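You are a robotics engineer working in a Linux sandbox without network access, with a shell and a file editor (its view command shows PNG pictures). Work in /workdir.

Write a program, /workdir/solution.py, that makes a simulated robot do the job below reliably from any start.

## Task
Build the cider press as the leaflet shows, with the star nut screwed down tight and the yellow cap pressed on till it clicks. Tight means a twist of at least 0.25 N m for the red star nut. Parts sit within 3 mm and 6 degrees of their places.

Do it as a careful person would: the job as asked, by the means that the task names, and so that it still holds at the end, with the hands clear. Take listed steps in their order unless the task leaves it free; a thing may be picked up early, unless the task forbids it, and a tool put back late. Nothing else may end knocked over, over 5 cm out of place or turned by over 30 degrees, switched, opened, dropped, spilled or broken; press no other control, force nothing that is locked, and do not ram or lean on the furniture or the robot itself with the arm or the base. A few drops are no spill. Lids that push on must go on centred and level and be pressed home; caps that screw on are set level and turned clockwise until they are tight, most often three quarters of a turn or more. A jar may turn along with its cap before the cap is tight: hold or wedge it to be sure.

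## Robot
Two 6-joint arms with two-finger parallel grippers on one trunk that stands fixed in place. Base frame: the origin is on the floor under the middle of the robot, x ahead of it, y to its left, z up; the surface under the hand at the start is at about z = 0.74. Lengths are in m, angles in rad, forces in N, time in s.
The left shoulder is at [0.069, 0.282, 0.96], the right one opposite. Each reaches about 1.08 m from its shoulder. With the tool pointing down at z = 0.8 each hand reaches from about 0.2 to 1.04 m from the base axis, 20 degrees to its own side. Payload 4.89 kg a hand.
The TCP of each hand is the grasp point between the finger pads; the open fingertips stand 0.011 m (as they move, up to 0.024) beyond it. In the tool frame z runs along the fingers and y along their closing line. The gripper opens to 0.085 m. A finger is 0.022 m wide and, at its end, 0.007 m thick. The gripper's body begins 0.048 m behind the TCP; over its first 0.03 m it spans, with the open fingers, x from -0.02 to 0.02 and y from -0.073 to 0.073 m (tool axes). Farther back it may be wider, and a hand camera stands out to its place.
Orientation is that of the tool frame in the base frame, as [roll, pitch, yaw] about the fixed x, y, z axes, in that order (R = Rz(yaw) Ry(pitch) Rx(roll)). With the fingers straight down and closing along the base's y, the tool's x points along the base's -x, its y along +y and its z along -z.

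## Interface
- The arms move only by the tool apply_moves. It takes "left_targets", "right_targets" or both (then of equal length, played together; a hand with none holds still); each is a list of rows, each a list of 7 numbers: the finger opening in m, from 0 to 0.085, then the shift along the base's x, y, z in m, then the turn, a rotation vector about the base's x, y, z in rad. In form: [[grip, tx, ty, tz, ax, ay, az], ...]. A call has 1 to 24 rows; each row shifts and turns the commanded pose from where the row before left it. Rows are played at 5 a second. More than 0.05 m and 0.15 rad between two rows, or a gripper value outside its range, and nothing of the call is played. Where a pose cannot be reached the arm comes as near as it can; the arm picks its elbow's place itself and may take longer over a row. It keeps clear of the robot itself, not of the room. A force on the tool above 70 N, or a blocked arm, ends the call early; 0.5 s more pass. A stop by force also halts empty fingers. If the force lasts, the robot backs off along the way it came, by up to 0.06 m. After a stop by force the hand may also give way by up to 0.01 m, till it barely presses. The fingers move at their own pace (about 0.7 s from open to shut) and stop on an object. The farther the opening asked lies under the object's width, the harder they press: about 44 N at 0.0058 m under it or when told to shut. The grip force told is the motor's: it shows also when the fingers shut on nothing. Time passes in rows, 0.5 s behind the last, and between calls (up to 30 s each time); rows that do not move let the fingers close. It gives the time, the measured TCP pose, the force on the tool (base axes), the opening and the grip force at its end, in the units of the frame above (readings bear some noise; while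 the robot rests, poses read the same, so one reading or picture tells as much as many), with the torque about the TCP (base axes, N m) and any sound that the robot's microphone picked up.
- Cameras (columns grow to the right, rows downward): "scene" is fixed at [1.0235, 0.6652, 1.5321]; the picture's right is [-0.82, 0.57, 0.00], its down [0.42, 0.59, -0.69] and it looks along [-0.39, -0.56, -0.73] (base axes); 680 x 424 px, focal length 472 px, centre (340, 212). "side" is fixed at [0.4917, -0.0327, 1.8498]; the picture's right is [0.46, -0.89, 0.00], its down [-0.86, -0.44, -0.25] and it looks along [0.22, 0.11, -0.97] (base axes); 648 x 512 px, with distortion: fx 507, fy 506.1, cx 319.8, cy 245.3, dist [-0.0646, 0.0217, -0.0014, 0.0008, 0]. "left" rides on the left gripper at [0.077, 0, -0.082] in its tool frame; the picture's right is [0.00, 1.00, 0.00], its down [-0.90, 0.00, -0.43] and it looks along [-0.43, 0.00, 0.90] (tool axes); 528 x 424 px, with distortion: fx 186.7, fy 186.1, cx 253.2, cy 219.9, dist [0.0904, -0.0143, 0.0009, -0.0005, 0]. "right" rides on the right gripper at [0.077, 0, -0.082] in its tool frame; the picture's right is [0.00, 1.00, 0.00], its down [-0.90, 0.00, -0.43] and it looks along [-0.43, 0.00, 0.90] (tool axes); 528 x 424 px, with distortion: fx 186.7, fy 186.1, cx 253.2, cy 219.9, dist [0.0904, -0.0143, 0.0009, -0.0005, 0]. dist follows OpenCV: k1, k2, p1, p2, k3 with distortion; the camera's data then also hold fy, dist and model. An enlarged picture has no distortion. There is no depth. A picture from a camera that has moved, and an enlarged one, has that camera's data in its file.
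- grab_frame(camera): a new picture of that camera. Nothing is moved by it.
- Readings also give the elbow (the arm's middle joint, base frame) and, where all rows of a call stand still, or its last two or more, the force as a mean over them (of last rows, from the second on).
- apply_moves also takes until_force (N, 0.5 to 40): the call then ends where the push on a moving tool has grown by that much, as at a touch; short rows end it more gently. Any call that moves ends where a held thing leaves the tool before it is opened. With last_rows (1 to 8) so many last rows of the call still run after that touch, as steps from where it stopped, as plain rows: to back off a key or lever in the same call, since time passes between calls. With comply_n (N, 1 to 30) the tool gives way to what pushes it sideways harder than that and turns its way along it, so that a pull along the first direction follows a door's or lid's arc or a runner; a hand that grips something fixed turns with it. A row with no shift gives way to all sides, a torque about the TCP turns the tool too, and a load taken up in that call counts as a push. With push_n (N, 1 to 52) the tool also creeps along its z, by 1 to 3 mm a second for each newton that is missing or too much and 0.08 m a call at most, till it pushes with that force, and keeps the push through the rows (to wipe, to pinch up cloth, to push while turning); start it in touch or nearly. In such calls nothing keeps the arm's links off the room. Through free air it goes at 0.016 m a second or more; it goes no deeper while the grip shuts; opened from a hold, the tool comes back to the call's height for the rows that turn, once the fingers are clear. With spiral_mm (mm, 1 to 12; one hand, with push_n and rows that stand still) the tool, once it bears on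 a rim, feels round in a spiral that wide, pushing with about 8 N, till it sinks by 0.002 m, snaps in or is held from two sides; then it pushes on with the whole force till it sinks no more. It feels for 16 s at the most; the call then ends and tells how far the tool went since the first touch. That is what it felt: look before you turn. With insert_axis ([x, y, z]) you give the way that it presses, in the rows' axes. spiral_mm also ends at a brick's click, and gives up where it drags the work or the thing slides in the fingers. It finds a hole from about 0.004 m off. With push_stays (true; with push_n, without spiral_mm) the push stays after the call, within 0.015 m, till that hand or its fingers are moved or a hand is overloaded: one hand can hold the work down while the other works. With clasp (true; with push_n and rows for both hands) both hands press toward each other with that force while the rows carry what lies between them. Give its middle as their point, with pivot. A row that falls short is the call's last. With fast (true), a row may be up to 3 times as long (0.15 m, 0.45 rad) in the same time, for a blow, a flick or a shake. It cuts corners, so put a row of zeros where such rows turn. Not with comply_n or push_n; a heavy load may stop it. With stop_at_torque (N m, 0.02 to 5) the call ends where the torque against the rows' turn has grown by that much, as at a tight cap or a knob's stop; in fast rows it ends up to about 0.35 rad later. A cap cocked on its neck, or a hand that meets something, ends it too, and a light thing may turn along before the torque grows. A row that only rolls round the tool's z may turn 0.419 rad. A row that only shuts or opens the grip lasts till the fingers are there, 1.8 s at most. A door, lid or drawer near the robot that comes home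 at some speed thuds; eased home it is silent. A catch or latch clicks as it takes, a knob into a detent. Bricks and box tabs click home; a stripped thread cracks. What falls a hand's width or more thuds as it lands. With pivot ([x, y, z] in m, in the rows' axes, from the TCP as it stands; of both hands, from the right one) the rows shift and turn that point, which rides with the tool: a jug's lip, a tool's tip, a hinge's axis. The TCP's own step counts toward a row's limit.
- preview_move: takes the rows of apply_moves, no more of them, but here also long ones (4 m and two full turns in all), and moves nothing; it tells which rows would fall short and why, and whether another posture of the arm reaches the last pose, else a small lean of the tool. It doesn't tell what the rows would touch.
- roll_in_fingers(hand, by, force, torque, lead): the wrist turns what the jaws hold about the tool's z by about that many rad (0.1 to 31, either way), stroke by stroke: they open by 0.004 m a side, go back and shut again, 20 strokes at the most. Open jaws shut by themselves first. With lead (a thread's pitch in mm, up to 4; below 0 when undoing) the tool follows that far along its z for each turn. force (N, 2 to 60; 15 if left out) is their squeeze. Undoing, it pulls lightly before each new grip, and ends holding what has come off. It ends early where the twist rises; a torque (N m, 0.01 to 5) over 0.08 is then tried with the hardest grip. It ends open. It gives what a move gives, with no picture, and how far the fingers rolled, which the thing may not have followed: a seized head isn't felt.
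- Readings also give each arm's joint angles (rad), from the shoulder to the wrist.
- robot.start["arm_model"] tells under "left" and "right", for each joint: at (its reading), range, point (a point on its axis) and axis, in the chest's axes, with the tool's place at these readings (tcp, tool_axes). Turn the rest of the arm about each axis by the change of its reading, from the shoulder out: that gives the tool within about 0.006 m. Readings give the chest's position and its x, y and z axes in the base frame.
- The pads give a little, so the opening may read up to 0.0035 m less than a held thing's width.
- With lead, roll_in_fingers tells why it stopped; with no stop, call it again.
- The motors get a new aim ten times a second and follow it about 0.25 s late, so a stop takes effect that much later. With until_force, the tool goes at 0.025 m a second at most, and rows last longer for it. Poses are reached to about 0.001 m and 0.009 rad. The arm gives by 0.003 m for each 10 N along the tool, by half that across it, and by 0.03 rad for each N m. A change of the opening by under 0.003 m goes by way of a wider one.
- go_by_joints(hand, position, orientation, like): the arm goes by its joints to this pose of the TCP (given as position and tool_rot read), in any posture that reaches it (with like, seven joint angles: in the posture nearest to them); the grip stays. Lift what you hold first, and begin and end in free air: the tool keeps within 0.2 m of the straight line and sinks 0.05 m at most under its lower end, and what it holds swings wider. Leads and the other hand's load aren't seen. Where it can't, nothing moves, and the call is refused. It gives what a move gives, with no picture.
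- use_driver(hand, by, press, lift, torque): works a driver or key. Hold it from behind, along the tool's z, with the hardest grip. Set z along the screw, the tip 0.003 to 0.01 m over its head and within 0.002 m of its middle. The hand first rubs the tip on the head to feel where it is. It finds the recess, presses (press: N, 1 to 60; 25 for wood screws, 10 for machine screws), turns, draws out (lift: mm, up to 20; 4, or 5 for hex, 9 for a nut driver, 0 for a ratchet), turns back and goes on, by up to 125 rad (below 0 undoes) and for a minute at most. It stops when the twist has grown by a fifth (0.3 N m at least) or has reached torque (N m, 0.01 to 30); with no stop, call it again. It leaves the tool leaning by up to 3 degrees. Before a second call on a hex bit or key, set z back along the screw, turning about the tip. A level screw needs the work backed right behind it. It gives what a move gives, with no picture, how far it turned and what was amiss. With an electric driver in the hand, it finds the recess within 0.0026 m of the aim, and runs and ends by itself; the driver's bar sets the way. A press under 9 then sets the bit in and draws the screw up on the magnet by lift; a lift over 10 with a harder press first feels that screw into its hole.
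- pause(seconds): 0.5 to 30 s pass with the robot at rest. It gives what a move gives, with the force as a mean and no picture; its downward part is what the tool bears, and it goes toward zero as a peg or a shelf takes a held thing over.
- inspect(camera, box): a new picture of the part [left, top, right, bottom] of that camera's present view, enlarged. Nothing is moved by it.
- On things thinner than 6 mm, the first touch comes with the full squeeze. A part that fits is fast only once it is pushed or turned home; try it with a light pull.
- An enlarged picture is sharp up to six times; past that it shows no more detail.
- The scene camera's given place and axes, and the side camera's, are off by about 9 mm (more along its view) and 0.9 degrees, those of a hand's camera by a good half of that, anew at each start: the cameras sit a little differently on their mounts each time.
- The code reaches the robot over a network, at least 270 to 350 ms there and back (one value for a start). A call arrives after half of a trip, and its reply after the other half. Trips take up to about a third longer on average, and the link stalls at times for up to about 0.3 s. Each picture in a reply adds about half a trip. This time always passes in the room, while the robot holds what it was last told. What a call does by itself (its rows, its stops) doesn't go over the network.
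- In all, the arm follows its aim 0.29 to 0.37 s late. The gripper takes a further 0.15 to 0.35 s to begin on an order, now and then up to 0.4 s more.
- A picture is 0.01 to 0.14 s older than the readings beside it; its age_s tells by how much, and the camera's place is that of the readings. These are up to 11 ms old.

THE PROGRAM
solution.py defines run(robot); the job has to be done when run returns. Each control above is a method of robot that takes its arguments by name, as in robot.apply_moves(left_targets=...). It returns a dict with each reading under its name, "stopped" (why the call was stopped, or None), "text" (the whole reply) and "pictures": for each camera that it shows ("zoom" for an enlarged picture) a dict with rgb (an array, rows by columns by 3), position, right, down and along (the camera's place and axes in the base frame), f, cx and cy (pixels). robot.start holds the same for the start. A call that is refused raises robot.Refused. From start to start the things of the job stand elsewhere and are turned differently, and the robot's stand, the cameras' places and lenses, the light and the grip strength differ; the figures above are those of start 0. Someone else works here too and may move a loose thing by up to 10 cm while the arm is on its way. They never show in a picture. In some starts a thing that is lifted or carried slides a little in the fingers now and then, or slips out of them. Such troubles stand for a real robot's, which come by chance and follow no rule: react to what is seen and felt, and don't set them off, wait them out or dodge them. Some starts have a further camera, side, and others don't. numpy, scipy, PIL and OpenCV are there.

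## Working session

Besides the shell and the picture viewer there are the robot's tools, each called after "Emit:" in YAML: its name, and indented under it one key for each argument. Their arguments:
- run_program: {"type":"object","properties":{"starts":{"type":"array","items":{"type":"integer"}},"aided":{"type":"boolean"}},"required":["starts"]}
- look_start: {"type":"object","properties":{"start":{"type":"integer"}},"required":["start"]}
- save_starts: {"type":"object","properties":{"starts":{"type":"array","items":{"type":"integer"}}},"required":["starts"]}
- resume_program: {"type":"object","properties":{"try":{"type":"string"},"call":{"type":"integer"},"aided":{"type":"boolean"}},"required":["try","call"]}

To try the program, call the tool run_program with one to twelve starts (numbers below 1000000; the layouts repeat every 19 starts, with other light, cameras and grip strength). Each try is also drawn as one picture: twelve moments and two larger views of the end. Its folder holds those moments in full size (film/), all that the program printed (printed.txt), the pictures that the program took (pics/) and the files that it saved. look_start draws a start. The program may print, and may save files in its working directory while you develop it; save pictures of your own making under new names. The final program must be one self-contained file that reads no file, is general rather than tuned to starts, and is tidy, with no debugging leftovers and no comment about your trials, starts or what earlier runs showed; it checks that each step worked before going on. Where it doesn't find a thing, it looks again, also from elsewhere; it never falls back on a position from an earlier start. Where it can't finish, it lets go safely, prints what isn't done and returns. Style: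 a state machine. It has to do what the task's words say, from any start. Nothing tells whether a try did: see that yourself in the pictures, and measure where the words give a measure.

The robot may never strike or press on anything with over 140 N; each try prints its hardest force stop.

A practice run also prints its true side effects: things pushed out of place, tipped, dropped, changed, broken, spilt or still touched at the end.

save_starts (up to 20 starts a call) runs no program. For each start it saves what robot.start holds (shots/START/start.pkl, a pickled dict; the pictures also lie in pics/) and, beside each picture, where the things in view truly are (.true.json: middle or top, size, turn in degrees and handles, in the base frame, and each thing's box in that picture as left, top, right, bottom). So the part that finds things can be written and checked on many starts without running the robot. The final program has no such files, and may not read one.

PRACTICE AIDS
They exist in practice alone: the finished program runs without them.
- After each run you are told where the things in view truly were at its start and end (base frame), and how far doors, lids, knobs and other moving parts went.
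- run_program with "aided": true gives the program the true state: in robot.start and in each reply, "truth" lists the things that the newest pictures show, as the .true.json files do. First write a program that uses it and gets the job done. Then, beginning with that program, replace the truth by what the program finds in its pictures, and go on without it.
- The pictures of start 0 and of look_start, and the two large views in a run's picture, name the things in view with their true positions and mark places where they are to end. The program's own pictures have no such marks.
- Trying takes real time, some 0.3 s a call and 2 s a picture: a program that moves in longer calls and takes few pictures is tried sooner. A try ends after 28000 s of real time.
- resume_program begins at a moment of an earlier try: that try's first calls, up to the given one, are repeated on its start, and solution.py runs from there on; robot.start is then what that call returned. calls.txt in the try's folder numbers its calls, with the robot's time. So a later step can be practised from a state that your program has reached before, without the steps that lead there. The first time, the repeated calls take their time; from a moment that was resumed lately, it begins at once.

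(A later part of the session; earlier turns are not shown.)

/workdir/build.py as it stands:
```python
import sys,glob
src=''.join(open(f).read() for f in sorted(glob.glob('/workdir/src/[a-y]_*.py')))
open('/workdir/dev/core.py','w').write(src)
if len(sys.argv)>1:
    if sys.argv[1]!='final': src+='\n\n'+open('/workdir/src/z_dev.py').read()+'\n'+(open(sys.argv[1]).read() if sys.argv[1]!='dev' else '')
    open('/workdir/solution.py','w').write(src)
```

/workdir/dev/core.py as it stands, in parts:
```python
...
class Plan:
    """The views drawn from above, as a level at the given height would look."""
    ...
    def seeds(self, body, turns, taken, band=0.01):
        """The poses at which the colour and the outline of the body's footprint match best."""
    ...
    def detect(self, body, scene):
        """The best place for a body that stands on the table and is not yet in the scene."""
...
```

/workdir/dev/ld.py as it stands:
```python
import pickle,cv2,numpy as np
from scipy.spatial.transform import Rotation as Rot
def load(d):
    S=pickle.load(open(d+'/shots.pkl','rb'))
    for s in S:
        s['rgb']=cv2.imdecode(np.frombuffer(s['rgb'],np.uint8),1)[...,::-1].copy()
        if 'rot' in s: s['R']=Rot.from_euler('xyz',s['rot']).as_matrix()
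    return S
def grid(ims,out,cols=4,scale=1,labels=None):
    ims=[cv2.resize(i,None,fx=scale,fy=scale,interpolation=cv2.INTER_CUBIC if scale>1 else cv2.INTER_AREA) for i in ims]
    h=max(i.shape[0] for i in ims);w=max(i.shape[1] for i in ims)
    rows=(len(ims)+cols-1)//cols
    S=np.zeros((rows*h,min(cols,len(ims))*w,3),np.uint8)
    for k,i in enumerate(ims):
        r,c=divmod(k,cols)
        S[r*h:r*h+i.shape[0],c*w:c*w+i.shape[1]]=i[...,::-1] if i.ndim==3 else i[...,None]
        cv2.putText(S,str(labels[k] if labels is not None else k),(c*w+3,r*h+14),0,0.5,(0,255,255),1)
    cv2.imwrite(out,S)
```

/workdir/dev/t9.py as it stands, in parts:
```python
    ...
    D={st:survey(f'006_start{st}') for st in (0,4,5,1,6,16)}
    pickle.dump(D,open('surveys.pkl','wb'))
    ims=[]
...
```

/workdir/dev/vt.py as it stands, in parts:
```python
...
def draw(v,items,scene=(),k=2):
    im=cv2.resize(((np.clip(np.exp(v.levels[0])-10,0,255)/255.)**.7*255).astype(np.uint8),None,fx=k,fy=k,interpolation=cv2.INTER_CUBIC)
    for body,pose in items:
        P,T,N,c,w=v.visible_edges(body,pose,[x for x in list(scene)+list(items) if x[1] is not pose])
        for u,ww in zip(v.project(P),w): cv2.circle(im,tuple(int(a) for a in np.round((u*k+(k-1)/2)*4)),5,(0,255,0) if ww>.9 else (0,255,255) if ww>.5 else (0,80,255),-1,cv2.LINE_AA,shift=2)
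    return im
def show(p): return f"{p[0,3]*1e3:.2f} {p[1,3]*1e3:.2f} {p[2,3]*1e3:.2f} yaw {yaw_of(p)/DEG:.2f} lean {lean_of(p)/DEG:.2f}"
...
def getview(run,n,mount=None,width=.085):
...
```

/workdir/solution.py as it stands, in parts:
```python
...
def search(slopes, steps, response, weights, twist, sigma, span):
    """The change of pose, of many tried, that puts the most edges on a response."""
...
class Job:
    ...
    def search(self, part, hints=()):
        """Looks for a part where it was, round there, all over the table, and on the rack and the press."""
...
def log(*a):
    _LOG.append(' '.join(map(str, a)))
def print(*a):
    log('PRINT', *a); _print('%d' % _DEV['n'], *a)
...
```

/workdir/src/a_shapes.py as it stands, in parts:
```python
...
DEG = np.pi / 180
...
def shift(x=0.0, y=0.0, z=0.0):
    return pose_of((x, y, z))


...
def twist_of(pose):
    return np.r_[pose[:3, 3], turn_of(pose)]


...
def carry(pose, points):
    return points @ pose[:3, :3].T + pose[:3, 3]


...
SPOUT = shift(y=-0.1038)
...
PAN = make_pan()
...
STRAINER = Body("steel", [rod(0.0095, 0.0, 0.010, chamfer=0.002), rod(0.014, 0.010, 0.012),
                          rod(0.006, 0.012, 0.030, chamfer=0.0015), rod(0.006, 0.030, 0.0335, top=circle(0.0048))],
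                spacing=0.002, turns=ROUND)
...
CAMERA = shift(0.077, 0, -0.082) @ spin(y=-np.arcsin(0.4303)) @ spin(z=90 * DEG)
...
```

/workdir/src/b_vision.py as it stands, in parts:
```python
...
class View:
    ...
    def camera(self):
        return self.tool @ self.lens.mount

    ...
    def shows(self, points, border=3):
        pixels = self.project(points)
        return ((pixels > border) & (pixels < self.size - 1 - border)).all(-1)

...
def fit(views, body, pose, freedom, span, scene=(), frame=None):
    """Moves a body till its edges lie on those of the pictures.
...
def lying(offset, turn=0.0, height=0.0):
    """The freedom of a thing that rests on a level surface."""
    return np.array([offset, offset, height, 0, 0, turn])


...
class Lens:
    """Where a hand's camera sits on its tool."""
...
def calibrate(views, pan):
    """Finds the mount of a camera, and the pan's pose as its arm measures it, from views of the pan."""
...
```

Emit:
run_program:
  starts: [8,2]
  aided: true

```text
start 8: the program ran to its end; ended at 706 s after 259 calls; force stops 0; side effects: none; picture: runs/021_start8/film.png
truly, at the start (base frame, m): cider press pan middle [0.746, 0.086, 0.848], turned 80.0 degrees; slotted foot ring middle [0.629, 0.365, 0.748], turned -128.0 degrees; oak stave middle [0.802, 0.429, 0.796], turned -97.0 degrees; oak stave middle [0.797, 0.386, 0.796], turned -97.0 degrees; oak stave middle [0.791, 0.342, 0.796], turned -97.0 degrees; oak stave middle [0.785, 0.298, 0.796], turned -97.0 degrees; oak stave middle [0.78, 0.255, 0.796], turned -97.0 degrees; oak stave middle [0.856, 0.422, 0.796], turned -97.0 degrees; oak stave middle [0.85, 0.379, 0.796], turned -97.0 degrees; oak stave middle [0.844, 0.335,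 0.796], turned -97.0 degrees; oak stave middle [0.839, 0.291, 0.796], turned -97.0 degrees; oak stave middle [0.833, 0.248, 0.796], turned -97.0 degrees; top hoop middle [0.78, -0.145, 0.748], turned -20.0 degrees; pressing plate middle [0.74, -0.341, 0.785], turned 178.0 degrees; pressure block middle [0.594, -0.094, 0.751], turned -56.0 degrees; thrust ring middle [0.587, -0.231, 0.745], turned -161.0 degrees
truly, at the end (base frame, m): cider press pan middle [0.746, 0.086, 0.848], turned 80.0 degrees; slotted foot ring middle [0.629, 0.365, 0.748], turned -128.0 degrees; oak stave middle [0.802, 0.429, 0.796], turned -97.0 degrees; oak stave middle [0.797, 0.386, 0.796], turned -97.0 degrees; oak stave middle [0.791, 0.342, 0.796], turned -97.0 degrees; oak stave middle [0.785, 0.298, 0.796], turned -97.0 degrees; oak stave middle [0.78, 0.255, 0.796], turned -97.0 degrees; oak stave middle [0.856, 0.422, 0.796], turned -97.0 degrees; oak stave middle [0.85, 0.379, 0.796], turned -97.0 degrees; oak stave middle [0.844, 0.335, 0.796], turned -97.0 degrees; oak stave middle [0.839, 0.291, 0.796], turned -97.0 degrees; oak stave middle [0.833, 0.248, 0.796], turned -97.0 degrees; top hoop middle [0.78, -0.145, 0.748], turned -20.0 degrees; pressing plate middle [0.779, -0.336, 0.785], turned 167.0 degrees; pressure block middle [0.592, -0.094, 0.751], turned -160.0 degrees; thrust ring middle [0.587, -0.231, 0.745], turned -161.0 degrees
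37 strainer: it had to be drawn into the open
72 strainer UPRIGHT 2 [610.1 5.5 740.0 y164.8 l0.0]
109 pressing plate UPRIGHT 2 [780.5 -336.0 740.0 y179.9 l0.0]
115 yellow cap: it had to be drawn into the open
131 yellow cap: it had to be drawn into the open
146 yellow cap: it had to be drawn into the open
161 yellow cap: it had to be drawn into the open
176 yellow cap: it had to be drawn into the open
186 yellow cap UPRIGHT 5 [933.5 518.1 740.0 y53.3 l0.0]
221 star nut UPRIGHT 2 [598.1 -355.2 740.0 y60.1 l0.0]
251 pressure block HELD FOR SEAT
251 pressure block: test
258 pressure block UPRIGHT 3 [592.5 -93.5 740.0 y20.0 l0.0]
end t706 calls 259

start 2: the program ran to its end; ended at 761 s after 275 calls; force stops 0; side effects: none; picture: runs/021_start2/film.png
truly, at the start (base frame, m): cider press pan middle [0.498, 0.015, 0.848], turned -90.0 degrees; slotted foot ring middle [0.392, 0.216, 0.748], turned -92.0 degrees; oak stave middle [0.562, 0.373, 0.796], turned -102.0 degrees; oak stave middle [0.553, 0.33, 0.796], turned -102.0 degrees; oak stave middle [0.544, 0.287, 0.796], turned -102.0 degrees; oak stave middle [0.534, 0.244, 0.796], turned -102.0 degrees; oak stave middle [0.525, 0.201, 0.796], turned -102.0 degrees; oak stave middle [0.615, 0.361, 0.796], turned -102.0 degrees; oak stave middle [0.606, 0.318, 0.796], turned -102.0 degrees; oak stave middle [0.596, 0.275, 0.796], turned -102.0 degrees; oak stave middle [0.587, 0.232, 0.796], turned -102.0 degrees; oak stave middle [0.578, 0.189, 0.796], turned -102.0 degrees; top hoop middle [0.475, -0.187, 0.748], turned 8.0 degrees; pressing plate middle [0.581, -0.364, 0.785], turned -99.0 degrees; pressure block middle [0.32, -0.124, 0.751], turned 75.0 degrees; thrust ring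 middle [0.301, -0.232, 0.745], turned -5.0 degrees
truly, at the end (base frame, m): cider press pan middle [0.498, 0.015, 0.848], turned -90.0 degrees; slotted foot ring middle [0.392, 0.216, 0.748], turned -92.0 degrees; oak stave middle [0.562, 0.373, 0.796], turned -102.0 degrees; oak stave middle [0.553, 0.33, 0.796], turned -102.0 degrees; oak stave middle [0.544, 0.287, 0.796], turned -102.0 degrees; oak stave middle [0.534, 0.244, 0.796], turned -102.0 degrees; oak stave middle [0.525, 0.201, 0.796], turned -102.0 degrees; oak stave middle [0.615, 0.361, 0.796], turned -102.0 degrees; oak stave middle [0.606, 0.318, 0.796], turned -102.0 degrees; oak stave middle [0.596, 0.275, 0.796], turned -102.0 degrees; oak stave middle [0.587, 0.232, 0.796], turned -102.0 degrees; oak stave middle [0.578, 0.189, 0.796], turned -102.0 degrees; top hoop middle [0.475, -0.187, 0.748], turned 8.0 degrees; pressing plate middle [0.581, -0.364, 0.785], turned -139.0 degrees; pressure block middle [0.662, -0.04, 0.751], turned 80.0 degrees; thrust ring middle [0.301, -0.232, 0.745], turned -5.0 degrees
75 strainer UPRIGHT 2 [700.7 120.3 740.0 y-107.4 l0.0]
119 pressing plate UPRIGHT 2 [581.1 -364.5 740.0 y80.4 l0.0]
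125 yellow cap: it had to be drawn into the open
140 yellow cap: it had to be drawn into the open
155 yellow cap: it had to be drawn into the open
170 yellow cap: it had to be drawn into the open
185 yellow cap: it had to be drawn into the open
195 yellow cap UPRIGHT 5 [838.7 281.9 740.0 y130.4 l0.0]
231 star nut UPRIGHT 2 [401.2 -368.2 740.0 y80.1 l0.0]
265 pressure block HELD FOR SEAT
265 pressure block: test
273 pressure block UPRIGHT 3 [662.0 -40.4 740.0 y-99.9 l0.0]
end t761 calls 275
```

```bash
cd /workdir && for r in 021_start8 021_start2; do python3 - $r <<'EOF'
import re,sys,numpy as np
L=open(f'runs/{sys.argv[1]}/log.txt').read().split('\n')
for l in L:
    m=re.search(r' F\[([^]]*)\]',l)
    if m and np.linalg.norm(np.array(m.group(1).split(),float))>7 or 'heard' in l: print(l[:220])
    m=re.search(r'LOCATE\d+ (\w+) cpu\d+ (s\S+) n\d+ \[.*? l([0-9.]+)\]',l)
    if m and m.group(1)!='CAP': print(m.groups(),end=' ')
print()
EOF
done; python3 build.py final; cp solution.py dev/final_022.py; grep -n "_DEV\|open(\|pickle" solution.py
```

```text
('STRAINER', 's0.70', '112.0') ('STRAINER', 's0.72', '0.0') ('PLATE', 's0.64', '115.5') ('NUT', 's0.64', '89.7') ('BLOCK', 's0.75', '89.9') 
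('STRAINER', 's0.69', '111.5') ('STRAINER', 's0.71', '0.0') ('PLATE', 's0.68', '114.5') ('PLATE', 's0.84', '0.0')   #155 t436 apply l n15 g0 sum(19.0 0.3 0.0 | 0.0 0.0 0.0) {'push_n': 5} -> [800.2 278.7 781.8] y179.8 w0.0 gf22 F[-2.7  0.3  7. ] T[-0.02  0.1   0.01] 
('NUT', 's0.62', '90.1') ('BLOCK', 's0.81', '90.0') 
```

Emit:
run_program:
  starts: [1011,1012,1018,1019]

```text
start 1011: the program ran to its end; ended at 936 s after 405 calls; force stops 0; side effects: none; picture: runs/022_start1011/film.png
truly, at the start (base frame, m): cider press pan middle [0.666, 0.12, 0.848], turned -89.0 degrees; slotted foot ring middle [0.585, 0.31, 0.748], turned -86.0 degrees; oak stave middle [0.791, 0.436, 0.796], turned -89.0 degrees; oak stave middle [0.792, 0.392, 0.796], turned -89.0 degrees; oak stave middle [0.793, 0.348, 0.796], turned -89.0 degrees; oak stave middle [0.794, 0.304, 0.796], turned -89.0 degrees; oak stave middle [0.795, 0.26, 0.796], turned -89.0 degrees; oak stave middle [0.845, 0.438, 0.796], turned -89.0 degrees; oak stave middle [0.846, 0.394, 0.796], turned -89.0 degrees; oak stave middle [0.847, 0.35, 0.796], turned -89.0 degrees; oak stave middle [0.848, 0.306, 0.796], turned -89.0 degrees; oak stave middle [0.849, 0.262, 0.796], turned -89.0 degrees; top hoop middle [0.706, -0.087, 0.748], turned -10.0 degrees; pressing plate middle [0.712, -0.279, 0.785], turned 18.0 degrees; pressure block middle [0.494, -0.207, 0.751], turned -176.0 degrees; thrust ring middle [0.499, -0.054, 0.745], turned -162.0 degrees
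truly, at the end (base frame, m): cider press pan middle [0.666, 0.12, 0.848], turned -89.0 degrees; slotted foot ring middle [0.678, 0.121, 0.793], turned -125.0 degrees; oak stave middle [0.736, 0.103, 0.835], turned -17.0 degrees; oak stave middle [0.714, 0.072, 0.835], turned -53.0 degrees; oak stave middle [0.735, 0.141, 0.835], turned -161.0 degrees; oak stave middle [0.679, 0.059, 0.835], turned -89.0 degrees; oak stave middle [0.712, 0.171, 0.835], turned -125.0 degrees; oak stave middle [0.642, 0.071, 0.835], turned -125.0 degrees; oak stave middle [0.676, 0.182, 0.835], turned -89.0 degrees; oak stave middle [0.619, 0.101, 0.835], turned -161.0 degrees; oak stave middle [0.64, 0.17, 0.835], turned -53.0 degrees; oak stave middle [0.619, 0.139, 0.835], turned -16.0 degrees; top hoop middle [0.678, 0.12, 0.88], turned -89.0 degrees; pressing plate middle [0.677, 0.12, 0.845], turned 49.0 degrees; pressure block middle [0.677, 0.12, 0.901], turned -89.0 degrees; thrust ring middle [0.677, 0.121, 0.917], turned -152.0 degrees
strainer: the right hand lost what it held

start 1012: the program ran to its end; ended at 1077 s after 456 calls; force stops 0; side effects: none; picture: runs/022_start1012/film.png
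truly, at the start (base frame, m): cider press pan middle [0.54, -0.031, 0.848], turned -90.0 degrees; slotted foot ring middle [0.441, 0.211, 0.748], turned -81.0 degrees; oak stave middle [0.643, 0.348, 0.796], turned -107.0 degrees; oak stave middle [0.631, 0.306, 0.796], turned -107.0 degrees; oak stave middle [0.618, 0.264, 0.796], turned -107.0 degrees; oak stave middle [0.606, 0.222, 0.796], turned -107.0 degrees; oak stave middle [0.593, 0.18, 0.796], turned -107.0 degrees; oak stave middle [0.695, 0.333, 0.796], turned -107.0 degrees; oak stave middle [0.683, 0.291, 0.796], turned -107.0 degrees; oak stave middle [0.67, 0.249, 0.796], turned -107.0 degrees; oak stave middle [0.657, 0.206, 0.796], turned -107.0 degrees; oak stave middle [0.645, 0.164, 0.796], turned -107.0 degrees; top hoop middle [0.574, -0.229, 0.748], turned -9.0 degrees; pressing plate middle [0.635, -0.435, 0.785], turned 119.0 degrees; pressure block middle [0.394, -0.252, 0.751], turned 63.0 degrees; thrust ring middle [0.403, -0.48, 0.745], turned 120.0 degrees
truly, at the end (base frame, m): cider press pan middle [0.54, -0.031, 0.848], turned -90.0 degrees; slotted foot ring middle [0.553, -0.03, 0.793], turned -90.0 degrees; oak stave middle [0.516, -0.08, 0.835], turned -126.0 degrees; oak stave middle [0.552, -0.092, 0.835], turned -90.0 degrees; oak stave middle [0.589, -0.08, 0.835], turned -54.0 degrees; oak stave middle [0.611, -0.05, 0.835], turned 162.0 degrees; oak stave middle [0.611, -0.012, 0.835], turned -162.0 degrees; oak stave middle [0.517, 0.02, 0.835], turned -54.0 degrees; oak stave middle [0.554, 0.031, 0.835], turned -90.0 degrees; oak stave middle [0.589, 0.019, 0.835], turned -126.0 degrees; oak stave middle [0.494, -0.049, 0.835], turned -162.0 degrees; oak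 stave middle [0.495, -0.011, 0.835], turned 162.0 degrees; top hoop middle [0.551, -0.03, 0.88], turned 89.0 degrees; pressing plate middle [0.551, -0.031, 0.845], turned 169.0 degrees; pressure block middle [0.552, -0.03, 0.901], turned 90.0 degrees; thrust ring middle [0.553, -0.031, 0.917], turned 169.0 degrees
strainer: the left hand lost what it held
foot ring: it does not go onto its seat

start 1018: the program ran to its end; ended at 1239 s after 458 calls; force stops 0; side effects: none; picture: runs/022_start1018/film.png
truly, at the start (base frame, m): cider press pan middle [0.598, 0.115, 0.848], turned -90.0 degrees; slotted foot ring middle [0.534, 0.357, 0.748], turned -92.0 degrees; oak stave middle [0.72, 0.426, 0.796], turned -91.0 degrees; oak stave middle [0.719, 0.382, 0.796], turned -91.0 degrees; oak stave middle [0.718, 0.338, 0.796], turned -91.0 degrees; oak stave middle [0.716, 0.294, 0.796], turned -91.0 degrees; oak stave middle [0.715, 0.25, 0.796], turned -91.0 degrees; oak stave middle [0.774, 0.425, 0.796], turned -91.0 degrees; oak stave middle [0.773, 0.381, 0.796], turned -91.0 degrees; oak stave middle [0.772, 0.337, 0.796], turned -91.0 degrees; oak stave middle [0.77, 0.293, 0.796], turned -91.0 degrees; oak stave middle [0.769, 0.249, 0.796], turned -91.0 degrees; top hoop middle [0.63, -0.095, 0.748], turned -20.0 degrees; pressing plate middle [0.66, -0.26, 0.785], turned -90.0 degrees; pressure block middle [0.446, -0.051, 0.751], turned 2.0 degrees; thrust ring middle [0.413, 0.021, 0.745], turned -53.0 degrees
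truly, at the end (base frame, m): cider press pan middle [0.598, 0.115, 0.848], turned -90.0 degrees; slotted foot ring middle [0.61, 0.114, 0.793], turned -162.0 degrees; oak stave middle [0.646, 0.065, 0.835], turned -54.0 degrees; oak stave middle [0.669, 0.096, 0.835], turned -18.0 degrees; oak stave middle [0.669, 0.134, 0.835], turned -162.0 degrees; oak stave middle [0.61, 0.053, 0.835], turned -90.0 degrees; oak stave middle [0.647, 0.164, 0.835], turned -126.0 degrees; oak stave middle [0.61, 0.176, 0.835], turned -90.0 degrees; oak stave middle [0.574, 0.065, 0.835], turned -126.0 degrees; oak stave middle [0.552, 0.096, 0.835], turned -162.0 degrees; oak stave middle [0.574, 0.165, 0.835], turned -54.0 degrees; oak stave middle [0.552, 0.133, 0.835], turned -18.0 degrees; top hoop middle [0.61, 0.115, 0.88], turned 54.0 degrees; pressing plate middle [0.609, 0.115, 0.846], turned -56.0 degrees; pressure block middle [0.61, 0.116, 0.901], turned 54.0 degrees; thrust ring middle [0.61, 0.116, 0.917], turned -60.0 degrees
pressure block: it is not where it was
strainer: it seems to have shifted
strainer: the fingers can't get at it
strainer: the fingers can't get at it
strainer: the fingers can't get at it
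strainer: the fingers can't get at it
strainer: the fingers can't get at it
strainer: the fingers can't get at it
strainer: the fingers can't get at it
strainer: the fingers can't get at it
strainer: the fingers can't get at it
strainer: the fingers can't get at it
strainer: the fingers can't get at it
Not done: strainer, star nut, yellow cap

start 1019: the program ran to its end; ended at 1011 s after 436 calls; force stops 0; side effects: none; picture: runs/022_start1019/film.png
truly, at the start (base frame, m): cider press pan middle [0.548, -0.035, 0.848], turned -90.0 degrees; slotted foot ring middle [0.445, 0.219, 0.748], turned 171.0 degrees; oak stave middle [0.583, 0.301, 0.796], turned -91.0 degrees; oak stave middle [0.582, 0.257, 0.796], turned -91.0 degrees; oak stave middle [0.581, 0.213, 0.796], turned -91.0 degrees; oak stave middle [0.58, 0.169, 0.796], turned -91.0 degrees; oak stave middle [0.579, 0.125, 0.796], turned -91.0 degrees; oak stave middle [0.637, 0.3, 0.796], turned -91.0 degrees; oak stave middle [0.636, 0.256, 0.796], turned -91.0 degrees; oak stave middle [0.635, 0.212, 0.796], turned -91.0 degrees; oak stave middle [0.634, 0.168, 0.796], turned -91.0 degrees; oak stave middle [0.633, 0.124, 0.796], turned -91.0 degrees; top hoop middle [0.549, -0.267, 0.748], turned -2.0 degrees; pressing plate middle [0.605, -0.455, 0.785], turned 110.0 degrees; pressure block middle [0.369, -0.127, 0.751], turned 3.0 degrees; thrust ring middle [0.348, 0.058, 0.745], turned 4.0 degrees
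truly, at the end (base frame, m): cider press pan middle [0.548, -0.035, 0.848], turned -90.0 degrees; slotted foot ring middle [0.56, -0.035, 0.793], turned 90.0 degrees; oak stave middle [0.596, -0.085, 0.835], turned -54.0 degrees; oak stave middle [0.618, -0.054, 0.835], turned -18.0 degrees; oak stave middle [0.56, -0.096, 0.835], turned -90.0 degrees; oak stave middle [0.618, -0.016, 0.835], turned -162.0 degrees; oak stave middle [0.596, 0.014, 0.835], turned -126.0 degrees; oak stave middle [0.524, -0.085, 0.835], turned -126.0 degrees; oak stave middle [0.502, -0.054, 0.835], turned -162.0 degrees; oak stave middle [0.56, 0.027, 0.835], turned -90.0 degrees; oak stave middle [0.501, -0.016, 0.835], turned 162.0 degrees; oak stave middle [0.523, 0.015, 0.835], turned -54.0 degrees; top hoop middle [0.56, -0.034, 0.88], turned 90.0 degrees; pressing plate middle [0.559, -0.034, 0.845], turned 160.0 degrees; pressure block middle [0.561, -0.035, 0.901], turned 90.0 degrees; thrust ring middle [0.56, -0.034, 0.917], turned 14.0 degrees
stave: it does not go onto its seat
top hoop: it does not seem to sit right
```

View /workdir/runs/022_start1018/film.png

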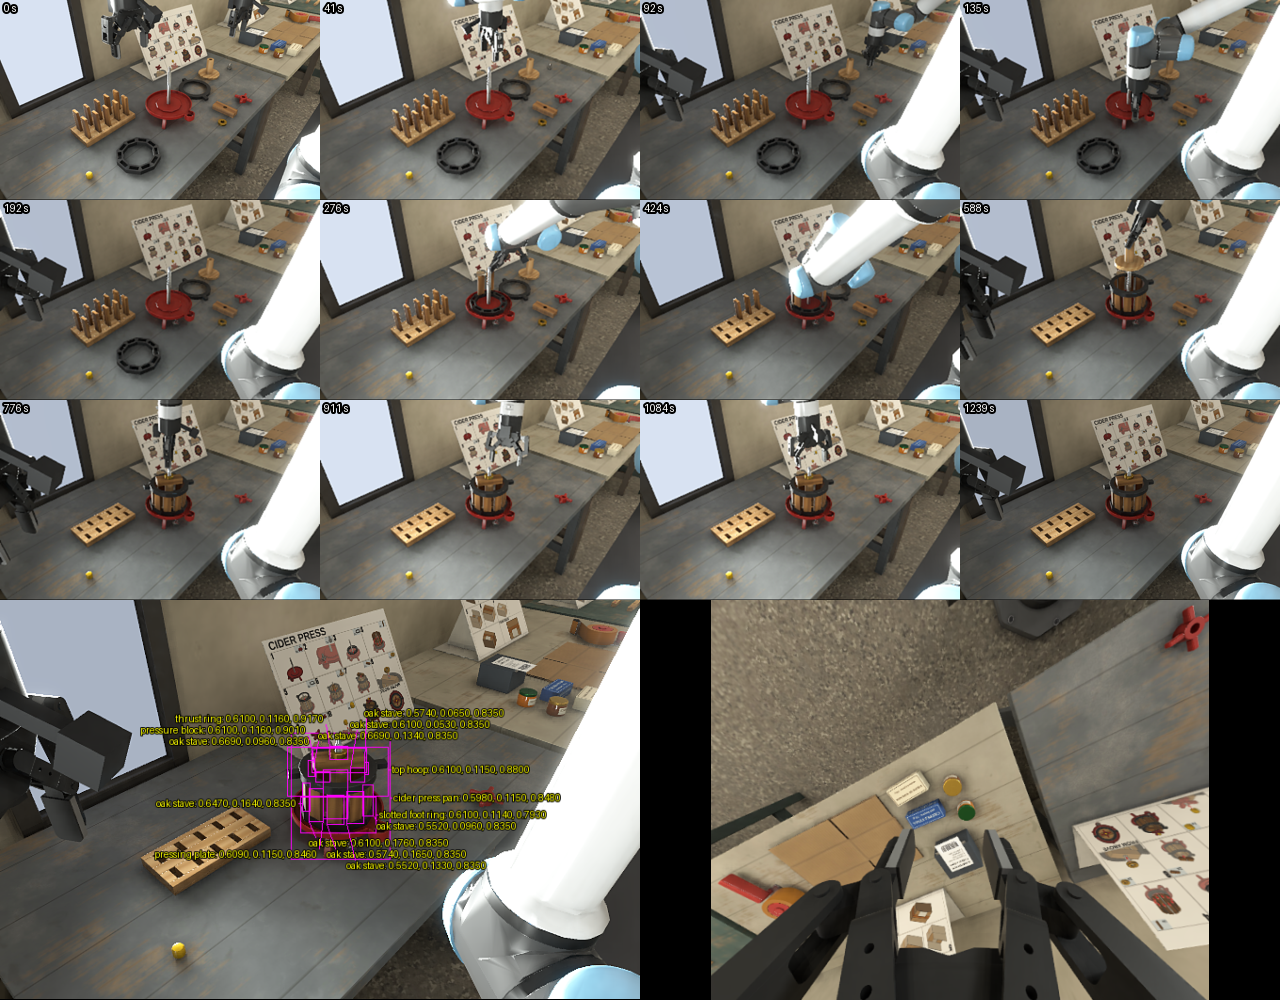

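```bash
cd /workdir && cat > dev/pg.py <<'EOF'
import sys,glob,cv2,numpy as np
run=sys.argv[1]; F=sorted(glob.glob(f'/workdir/runs/{run}/pics/*_zoom.png'))
idx=[]
for a in sys.argv[2:]:
    if ':' in a: lo,hi=a.split(':'); idx+=list(range(len(F)))[int(lo):int(hi) if hi else None]
    else: idx.append(int(a))
ims=[]
for i in idx:
    im=cv2.resize(cv2.imread(F[i]),(360,289),interpolation=cv2.INTER_AREA); cv2.putText(im,'%d %s'%(i,F[i].split('/')[-1][:3]),(3,14),0,.5,(0,255,255),1); ims.append(im)
while len(ims)%4: ims.append(ims[0]*0)
cv2.imwrite('/workdir/s1.png',np.vstack([np.hstack(ims[k:k+4]) for k in range(0,len(ims),4)])); print(len(F))
EOF
python3 dev/pg.py 022_start1018 8:20; sed -n 30,50p runs/022_start1018/calls.txt | cut -c1-200
```

```text
142
30 65.3 s inspect
31 69.8 s apply_moves
32 70.2 s inspect
33 86.2 s apply_moves
34 86.6 s inspect
35 88.0 s apply_moves
36 90.0 s apply_moves
37 92.1 s apply_moves
38 93.9 s apply_moves
39 98.7 s apply_moves
40 102.7 s apply_moves
41 103.1 s inspect
42 104.8 s apply_moves
43 108.4 s apply_moves
44 110.2 s apply_moves
45 112.0 s apply_moves
46 113.8 s apply_moves
47 115.5 s apply_moves
48 115.9 s inspect
49 117.5 s apply_moves
50 120.7 s apply_moves
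```

View /workdir/s1.png

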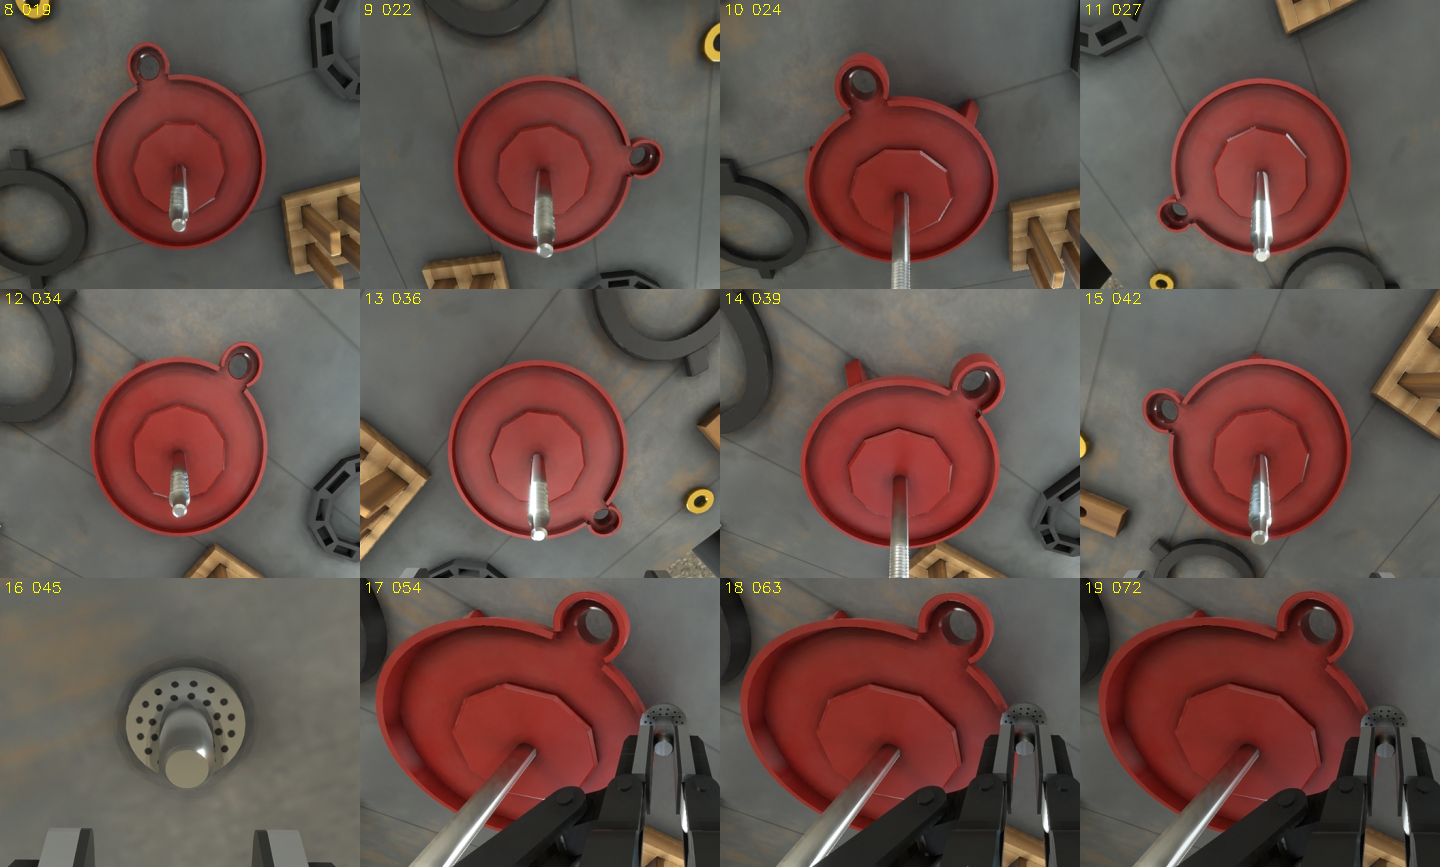

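```bash
cd /workdir && python3 dev/pg.py 022_start1018 20:28; cat runs/022_start1018/pics/$(ls runs/022_start1018/pics | grep zoom.json | head -1); sed -n 40,70p dev/vt.py
```

```text
142
{"position": [0.4527, 0.1678, 1.2311], "right": [-0.0001, 1.0, 0.0005], "down": [0.948, -0.0001, 0.3181], "along": [0.3181, 0.0005, -0.948], "f": 413.7, "cx": 271.1, "cy": 354.8, "age_s": 0.05}import core,glob,os
def getview(run,n,mount=None,width=.085):
    calls=[int(l.split()[0]) for l in open(f'/workdir/runs/{run}/calls.txt') if 'inspect' in l]
    files=sorted(glob.glob(f'/workdir/runs/{run}/pics/*_zoom.json'),key=lambda p:int(p.split('/')[-1].split('_')[0]))
    d=files[calls.index(n)-(len(calls)-len(files))][:-5]
    J=json.load(open(d+'.json')); pic={k:np.array(v) if isinstance(v,list) else v for k,v in J.items()}
    pic['rgb']=cv2.imread(d+'.png')[...,::-1].copy()
    L=mount if isinstance(mount,Lens) else Lens()
    if mount is not None and not isinstance(mount,Lens): L.mount=mount
    vp=f'/workdir/runs/{run}/views.pkl'
    if os.path.exists(vp):
        m,tool,width=pickle.load(open(vp,'rb'))[n]
        if mount is None: L.mount=m
    else: tool=pose_of(pic['position'],Rotation.from_matrix(np.column_stack([pic[k] for k in('right','down','along')])).as_rotvec())@inv(CAMERA)
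    v=View(pic,L,tool,width); v.n=n; return v
def fits(run): return pickle.load(open(f'/workdir/runs/{run}/fits.pkl','rb'))
def B(n): return getattr(core,n)
def sheet(run,ns,out='/workdir/s1.png',cols=3,scale=.6,raw=False):
    F=fits(run); ims=[]
    for n in ns:
        fs=[f for f in F if f['views'][0][0]==n]
        if not fs: ims.append(draw(getview(run,n),[])); continue
        best={}
        for f in fs:
            k=f['items'][0][0]
            if k not in best or f['score']>best[k]['score']+.06: best[k]=f
        f=fs[0]; v=getview(run,*f['views'][0])
        ims.append(draw(v,[] if raw else [(B(b),f['pose']@p) for f in best.values() for b,p in f['items']],[]))
    grid(ims,out,cols,scale,ns)
```

View /workdir/s1.png

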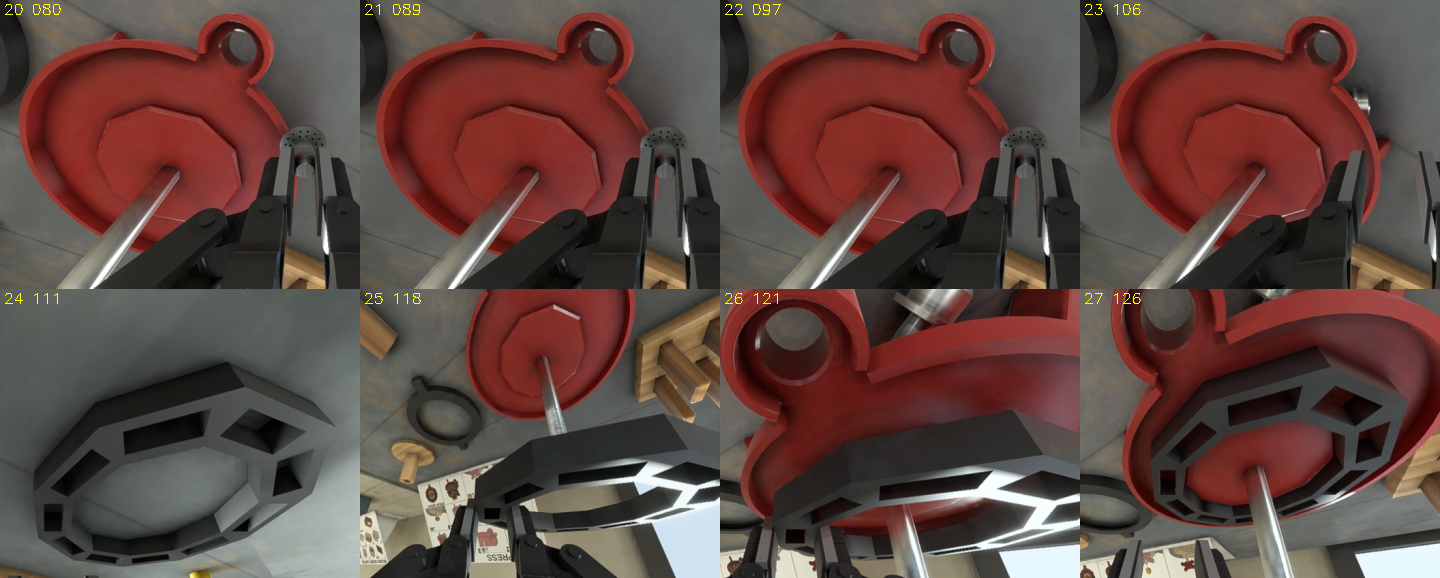

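```bash
cd /workdir && grep -h -A6 "== check strainer" runs/*/log.txt | grep "fit STRAINER" | sed -E 's/\[[^]]*\]//' ; cat > dev/t32.py <<'EOF'
from vt import *
import sys
def views(run,idx,lens,width=.085):
    calls=[int(l.split()[0]) for l in open(f'/workdir/runs/{run}/calls.txt') if 'inspect' in l]
    return [getview(run,calls[i],lens,width) for i in idx]
if __name__=='__main__':
  for run in sys.argv[1:]:
    L=[Lens(),Lens()]
    V=[views(run,[i],L[i%2])[0] for i in range(8)]
    plan=Plan(V,.05); body=PAN
    angles=np.linspace(0,2*np.pi,125,endpoint=False)
    print(run)
    for match,pose in itertools.islice(plan.seeds(body,angles,[]),5):
        view=max(V,key=lambda view: view.shows(carry(pose, body.hull)).mean()-norm(view.camera[:2, 3]-pose[:2, 3]))
        f=fit([view],body,pose,lying(.0065,.06,.002),.013,[])
        print('  match %.2f'%match,show(pose),'-> %.2f'%f.score,np.round(f.proof,2),show(f.pose))
    pan=plan.detect(PAN,[]).pose
    for k in (0,1):
        C=views(run,range(8+4*k,12+4*k),L[k]); pan,s=calibrate(C,pan); print('  cal %.2f'%s,show(pan))
    if '1018' in run:
        v=views(run,[23],L[1],.026)
        f=fit(v,STRAINER,pan@SPOUT@shift(z=.0345),(0.001,0.001,0.002,.015,.015,0),.005,[(PAN,pan)]); print('check',f.score,f.seen,f.proof)
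EOF
cd dev && python3 t32.py 022_start1018 022_start1011 022_start1012 022_start1019
```

```text
  #45 fit STRAINER s0.86 n38  d(0.1 0.1 0.1 | -0.0 0.1 -0.0) 
  #46 fit STRAINER s0.88 n54  d(0.4 0.2 -0.3 | -0.2 0.8 -0.0) 
  #46 fit STRAINER s0.93 n54  d(0.6 -0.0 -1.2 | -0.4 0.8 0.0) 
  #45 fit STRAINER s0.89 n71  d(-0.2 0.4 0.4 | -0.4 0.5 -0.0) 
  #49 fit STRAINER s0.88 n54  d(0.5 0.1 -0.8 | -0.7 0.6 0.0) 
  #46 fit STRAINER s0.95 n48  d(0.4 0.4 -1.1 | -0.4 0.6 -0.0) 
  #45 fit STRAINER s0.90 n50  d(0.0 0.2 0.4 | -0.2 -0.3 -0.0) 
  #60 fit STRAINER s0.84 n48  d(-0.2 0.1 -0.4 | -0.3 0.1 -0.0) 
  #45 fit STRAINER s0.98 n48  d(0.5 0.3 -1.2 | -0.4 0.3 0.0) 
  #111 fit STRAINER s0.93 n48  d(0.3 -0.2 -1.1 | -0.2 0.5 -0.0) 
  #46 fit STRAINER s0.95 n46  d(0.3 -0.2 -1.6 | -0.2 0.5 -0.0) 
022_start1018
  match 1.50 611.00 116.00 740.00 yaw -89.28 lean 0.00 -> 0.90 [0.92 0.88 0.94 0.62 0.74 0.88] 609.75 116.44 741.50 yaw -90.06 lean 0.00
  match 1.07 608.00 131.00 740.00 yaw -80.64 lean 0.00 -> 0.86 [0.8  0.9  0.9  0.89 0.8  0.86] 609.94 116.06 740.39 yaw -90.06 lean 0.00
  match 1.04 596.00 119.00 740.00 yaw -92.16 lean 0.00 -> 0.86 [0.8  0.89 0.9  0.89 0.8  0.85] 609.93 116.04 740.40 yaw -90.12 lean 0.00
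  match 0.98 611.00 101.00 740.00 yaw -97.92 lean 0.00 -> 0.86 [0.8  0.89 0.9  0.89 0.8  0.84] 609.95 116.03 740.35 yaw -90.15 lean 0.00
  match 0.93 626.00 110.00 740.00 yaw -132.48 lean 0.00 -> 0.88 [0.9  0.86 0.92 0.64 0.79 0.72] 609.85 116.38 741.23 yaw -128.99 lean 0.00
  cal 0.83 608.66 115.39 740.61 yaw -90.35 lean 0.17
  cal 0.81 609.24 114.62 740.23 yaw -90.31 lean 0.16
check 0.45606885052787294 39 [0.49 0.43 0.6  0.4  0.47 0.43]
022_start1011
  match 1.62 671.00 116.00 740.00 yaw -89.28 lean 0.00 -> 0.88 [0.86 0.9  0.94 0.56 0.56 0.89] 670.28 116.88 743.72 yaw -89.10 lean 0.00
  match 1.06 656.00 116.00 740.00 yaw -89.28 lean 0.00 -> 0.89 [0.86 0.9  0.94 0.57 0.56 0.9 ] 670.27 116.87 743.73 yaw -89.03 lean 0.00
  match 1.04 671.00 101.00 740.00 yaw -97.92 lean 0.00 -> 0.85 [0.83 0.86 0.93 0.54 0.54 0.7 ] 670.22 116.89 743.76 yaw -94.24 lean 0.00
  match 0.93 674.00 131.00 740.00 yaw -80.64 lean 0.00 -> 0.87 [0.85 0.88 0.94 0.55 0.53 0.78] 670.24 116.88 743.75 yaw -85.60 lean 0.00
  match 0.81 656.00 101.00 740.00 yaw -100.80 lean 0.00 -> 0.84 [0.82 0.84 0.93 0.52 0.51 0.66] 670.17 116.90 743.80 yaw -97.65 lean 0.00
  cal 0.55 676.74 119.65 740.89 yaw -92.02 lean 0.14
  cal 0.66 677.47 119.50 739.49 yaw -89.22 lean 0.22
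022_start1012
  match 1.27 551.00 -34.00 740.00 yaw -92.16 lean 0.00 -> 0.86 [0.85 0.86 0.92 0.7  0.65 0.87] 545.65 -31.37 745.37 yaw -90.52 lean 0.00
  match 1.15 542.00 -22.00 740.00 yaw -86.40 lean 0.00 -> 0.82 [0.81 0.82 0.9  0.68 0.62 0.53] 545.73 -31.30 745.21 yaw -88.57 lean 0.00
  match 0.96 536.00 -37.00 740.00 yaw -92.16 lean 0.00 -> 0.86 [0.85 0.86 0.92 0.7  0.65 0.87] 545.63 -31.38 745.39 yaw -90.52 lean 0.00
  match 0.86 560.00 -22.00 740.00 yaw -34.56 lean 0.00 -> 0.72 [0.69 0.73 0.9  0.58 0.55 0.08] 545.71 -31.19 745.11 yaw -36.83 lean 0.00
  match 0.85 548.00 -49.00 740.00 yaw -100.80 lean 0.00 -> 0.74 [0.69 0.77 0.84 0.65 0.57 0.17] 545.68 -31.31 745.28 yaw -102.71 lean 0.00
  cal 0.79 553.71 -30.64 741.63 yaw -90.41 lean 0.06
  cal 0.82 553.14 -29.83 740.30 yaw -90.38 lean 0.09
022_start1019
  match 1.28 551.00 -28.00 740.00 yaw -89.28 lean 0.00 -> 0.52 [0.44 0.6  0.55 0.59 0.64 0.54] 553.88 -31.59 736.18 yaw -91.91 lean 0.00
  match 1.10 560.00 -40.00 740.00 yaw -97.92 lean 0.00 -> 0.53 [0.44 0.61 0.56 0.6  0.63 0.55] 554.05 -31.45 735.94 yaw -92.29 lean 0.00
  match 0.94 545.00 -43.00 740.00 yaw -97.92 lean 0.00 -> 0.52 [0.44 0.6  0.55 0.58 0.62 0.54] 553.92 -31.48 736.06 yaw -92.17 lean 0.00
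  match 0.84 536.00 -31.00 740.00 yaw -80.64 lean 0.00 -> 0.52 [0.45 0.58 0.54 0.59 0.64 0.22] 554.14 -31.46 736.02 yaw -85.03 lean 0.00
  match 0.82 566.00 -25.00 740.00 yaw -37.44 lean 0.00 -> 0.51 [0.42 0.6  0.6  0.59 0.59 0.11] 553.62 -31.77 735.91 yaw -37.68 lean 0.00
  cal 0.78 559.20 -34.96 741.83 yaw -89.75 lean 0.07
  cal 0.78 560.04 -35.78 740.71 yaw -90.32 lean 0.07
```

```bash
cd /workdir && ls -d runs/*/pics | tr '\n' ' '; for d in runs/*/pics; do ls $d | wc -l; done | tr '\n' ' '; cd dev; grep -l surveys.pkl *.py; python3 - <<'EOF'
from t32 import *
S=pickle.load(open('surveys.pkl','rb')); print(type(S),len(S), list(S)[:20] if isinstance(S,dict) else '')
run='022_start1011'
L=[Lens(),Lens()]
V=[views(run,[i],L[i%2])[0] for i in range(8)]
pan=Plan(V,.05).detect(PAN,[]).pose
of=core.fit
def f(*a,**k):
    r=of(*a,**k); print('   %.3f %.2f'%(a[4],r.score),np.round(r.proof,2),show(r.pose)); return r
core.fit=f
ims=[]
for k in (0,1):
    C=views(run,range(8+4*k,12+4*k),L[k]); pan,s=calibrate(C,pan); print('  cal %.2f'%s,show(pan),twist_of(inv(CAMERA)@L[k].mount)*np.repeat([1e3,1/DEG],3))
    ims+=[draw(v,[(PAN,pan)]) for v in C]
grid(ims,'/workdir/s1.png',4,.33)
EOF
```

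```text
runs/021_start2/pics runs/021_start8/pics runs/022_start1011/pics runs/022_start1012/pics runs/022_start1018/pics runs/022_start1019/pics 170 160 214 236 292 224 t10.py
t9.pyTraceback (most recent call last):
  File "<stdin>", line 2, in <module>
FileNotFoundError: [Errno 2] No such file or directory: 'surveys.pkl'
```

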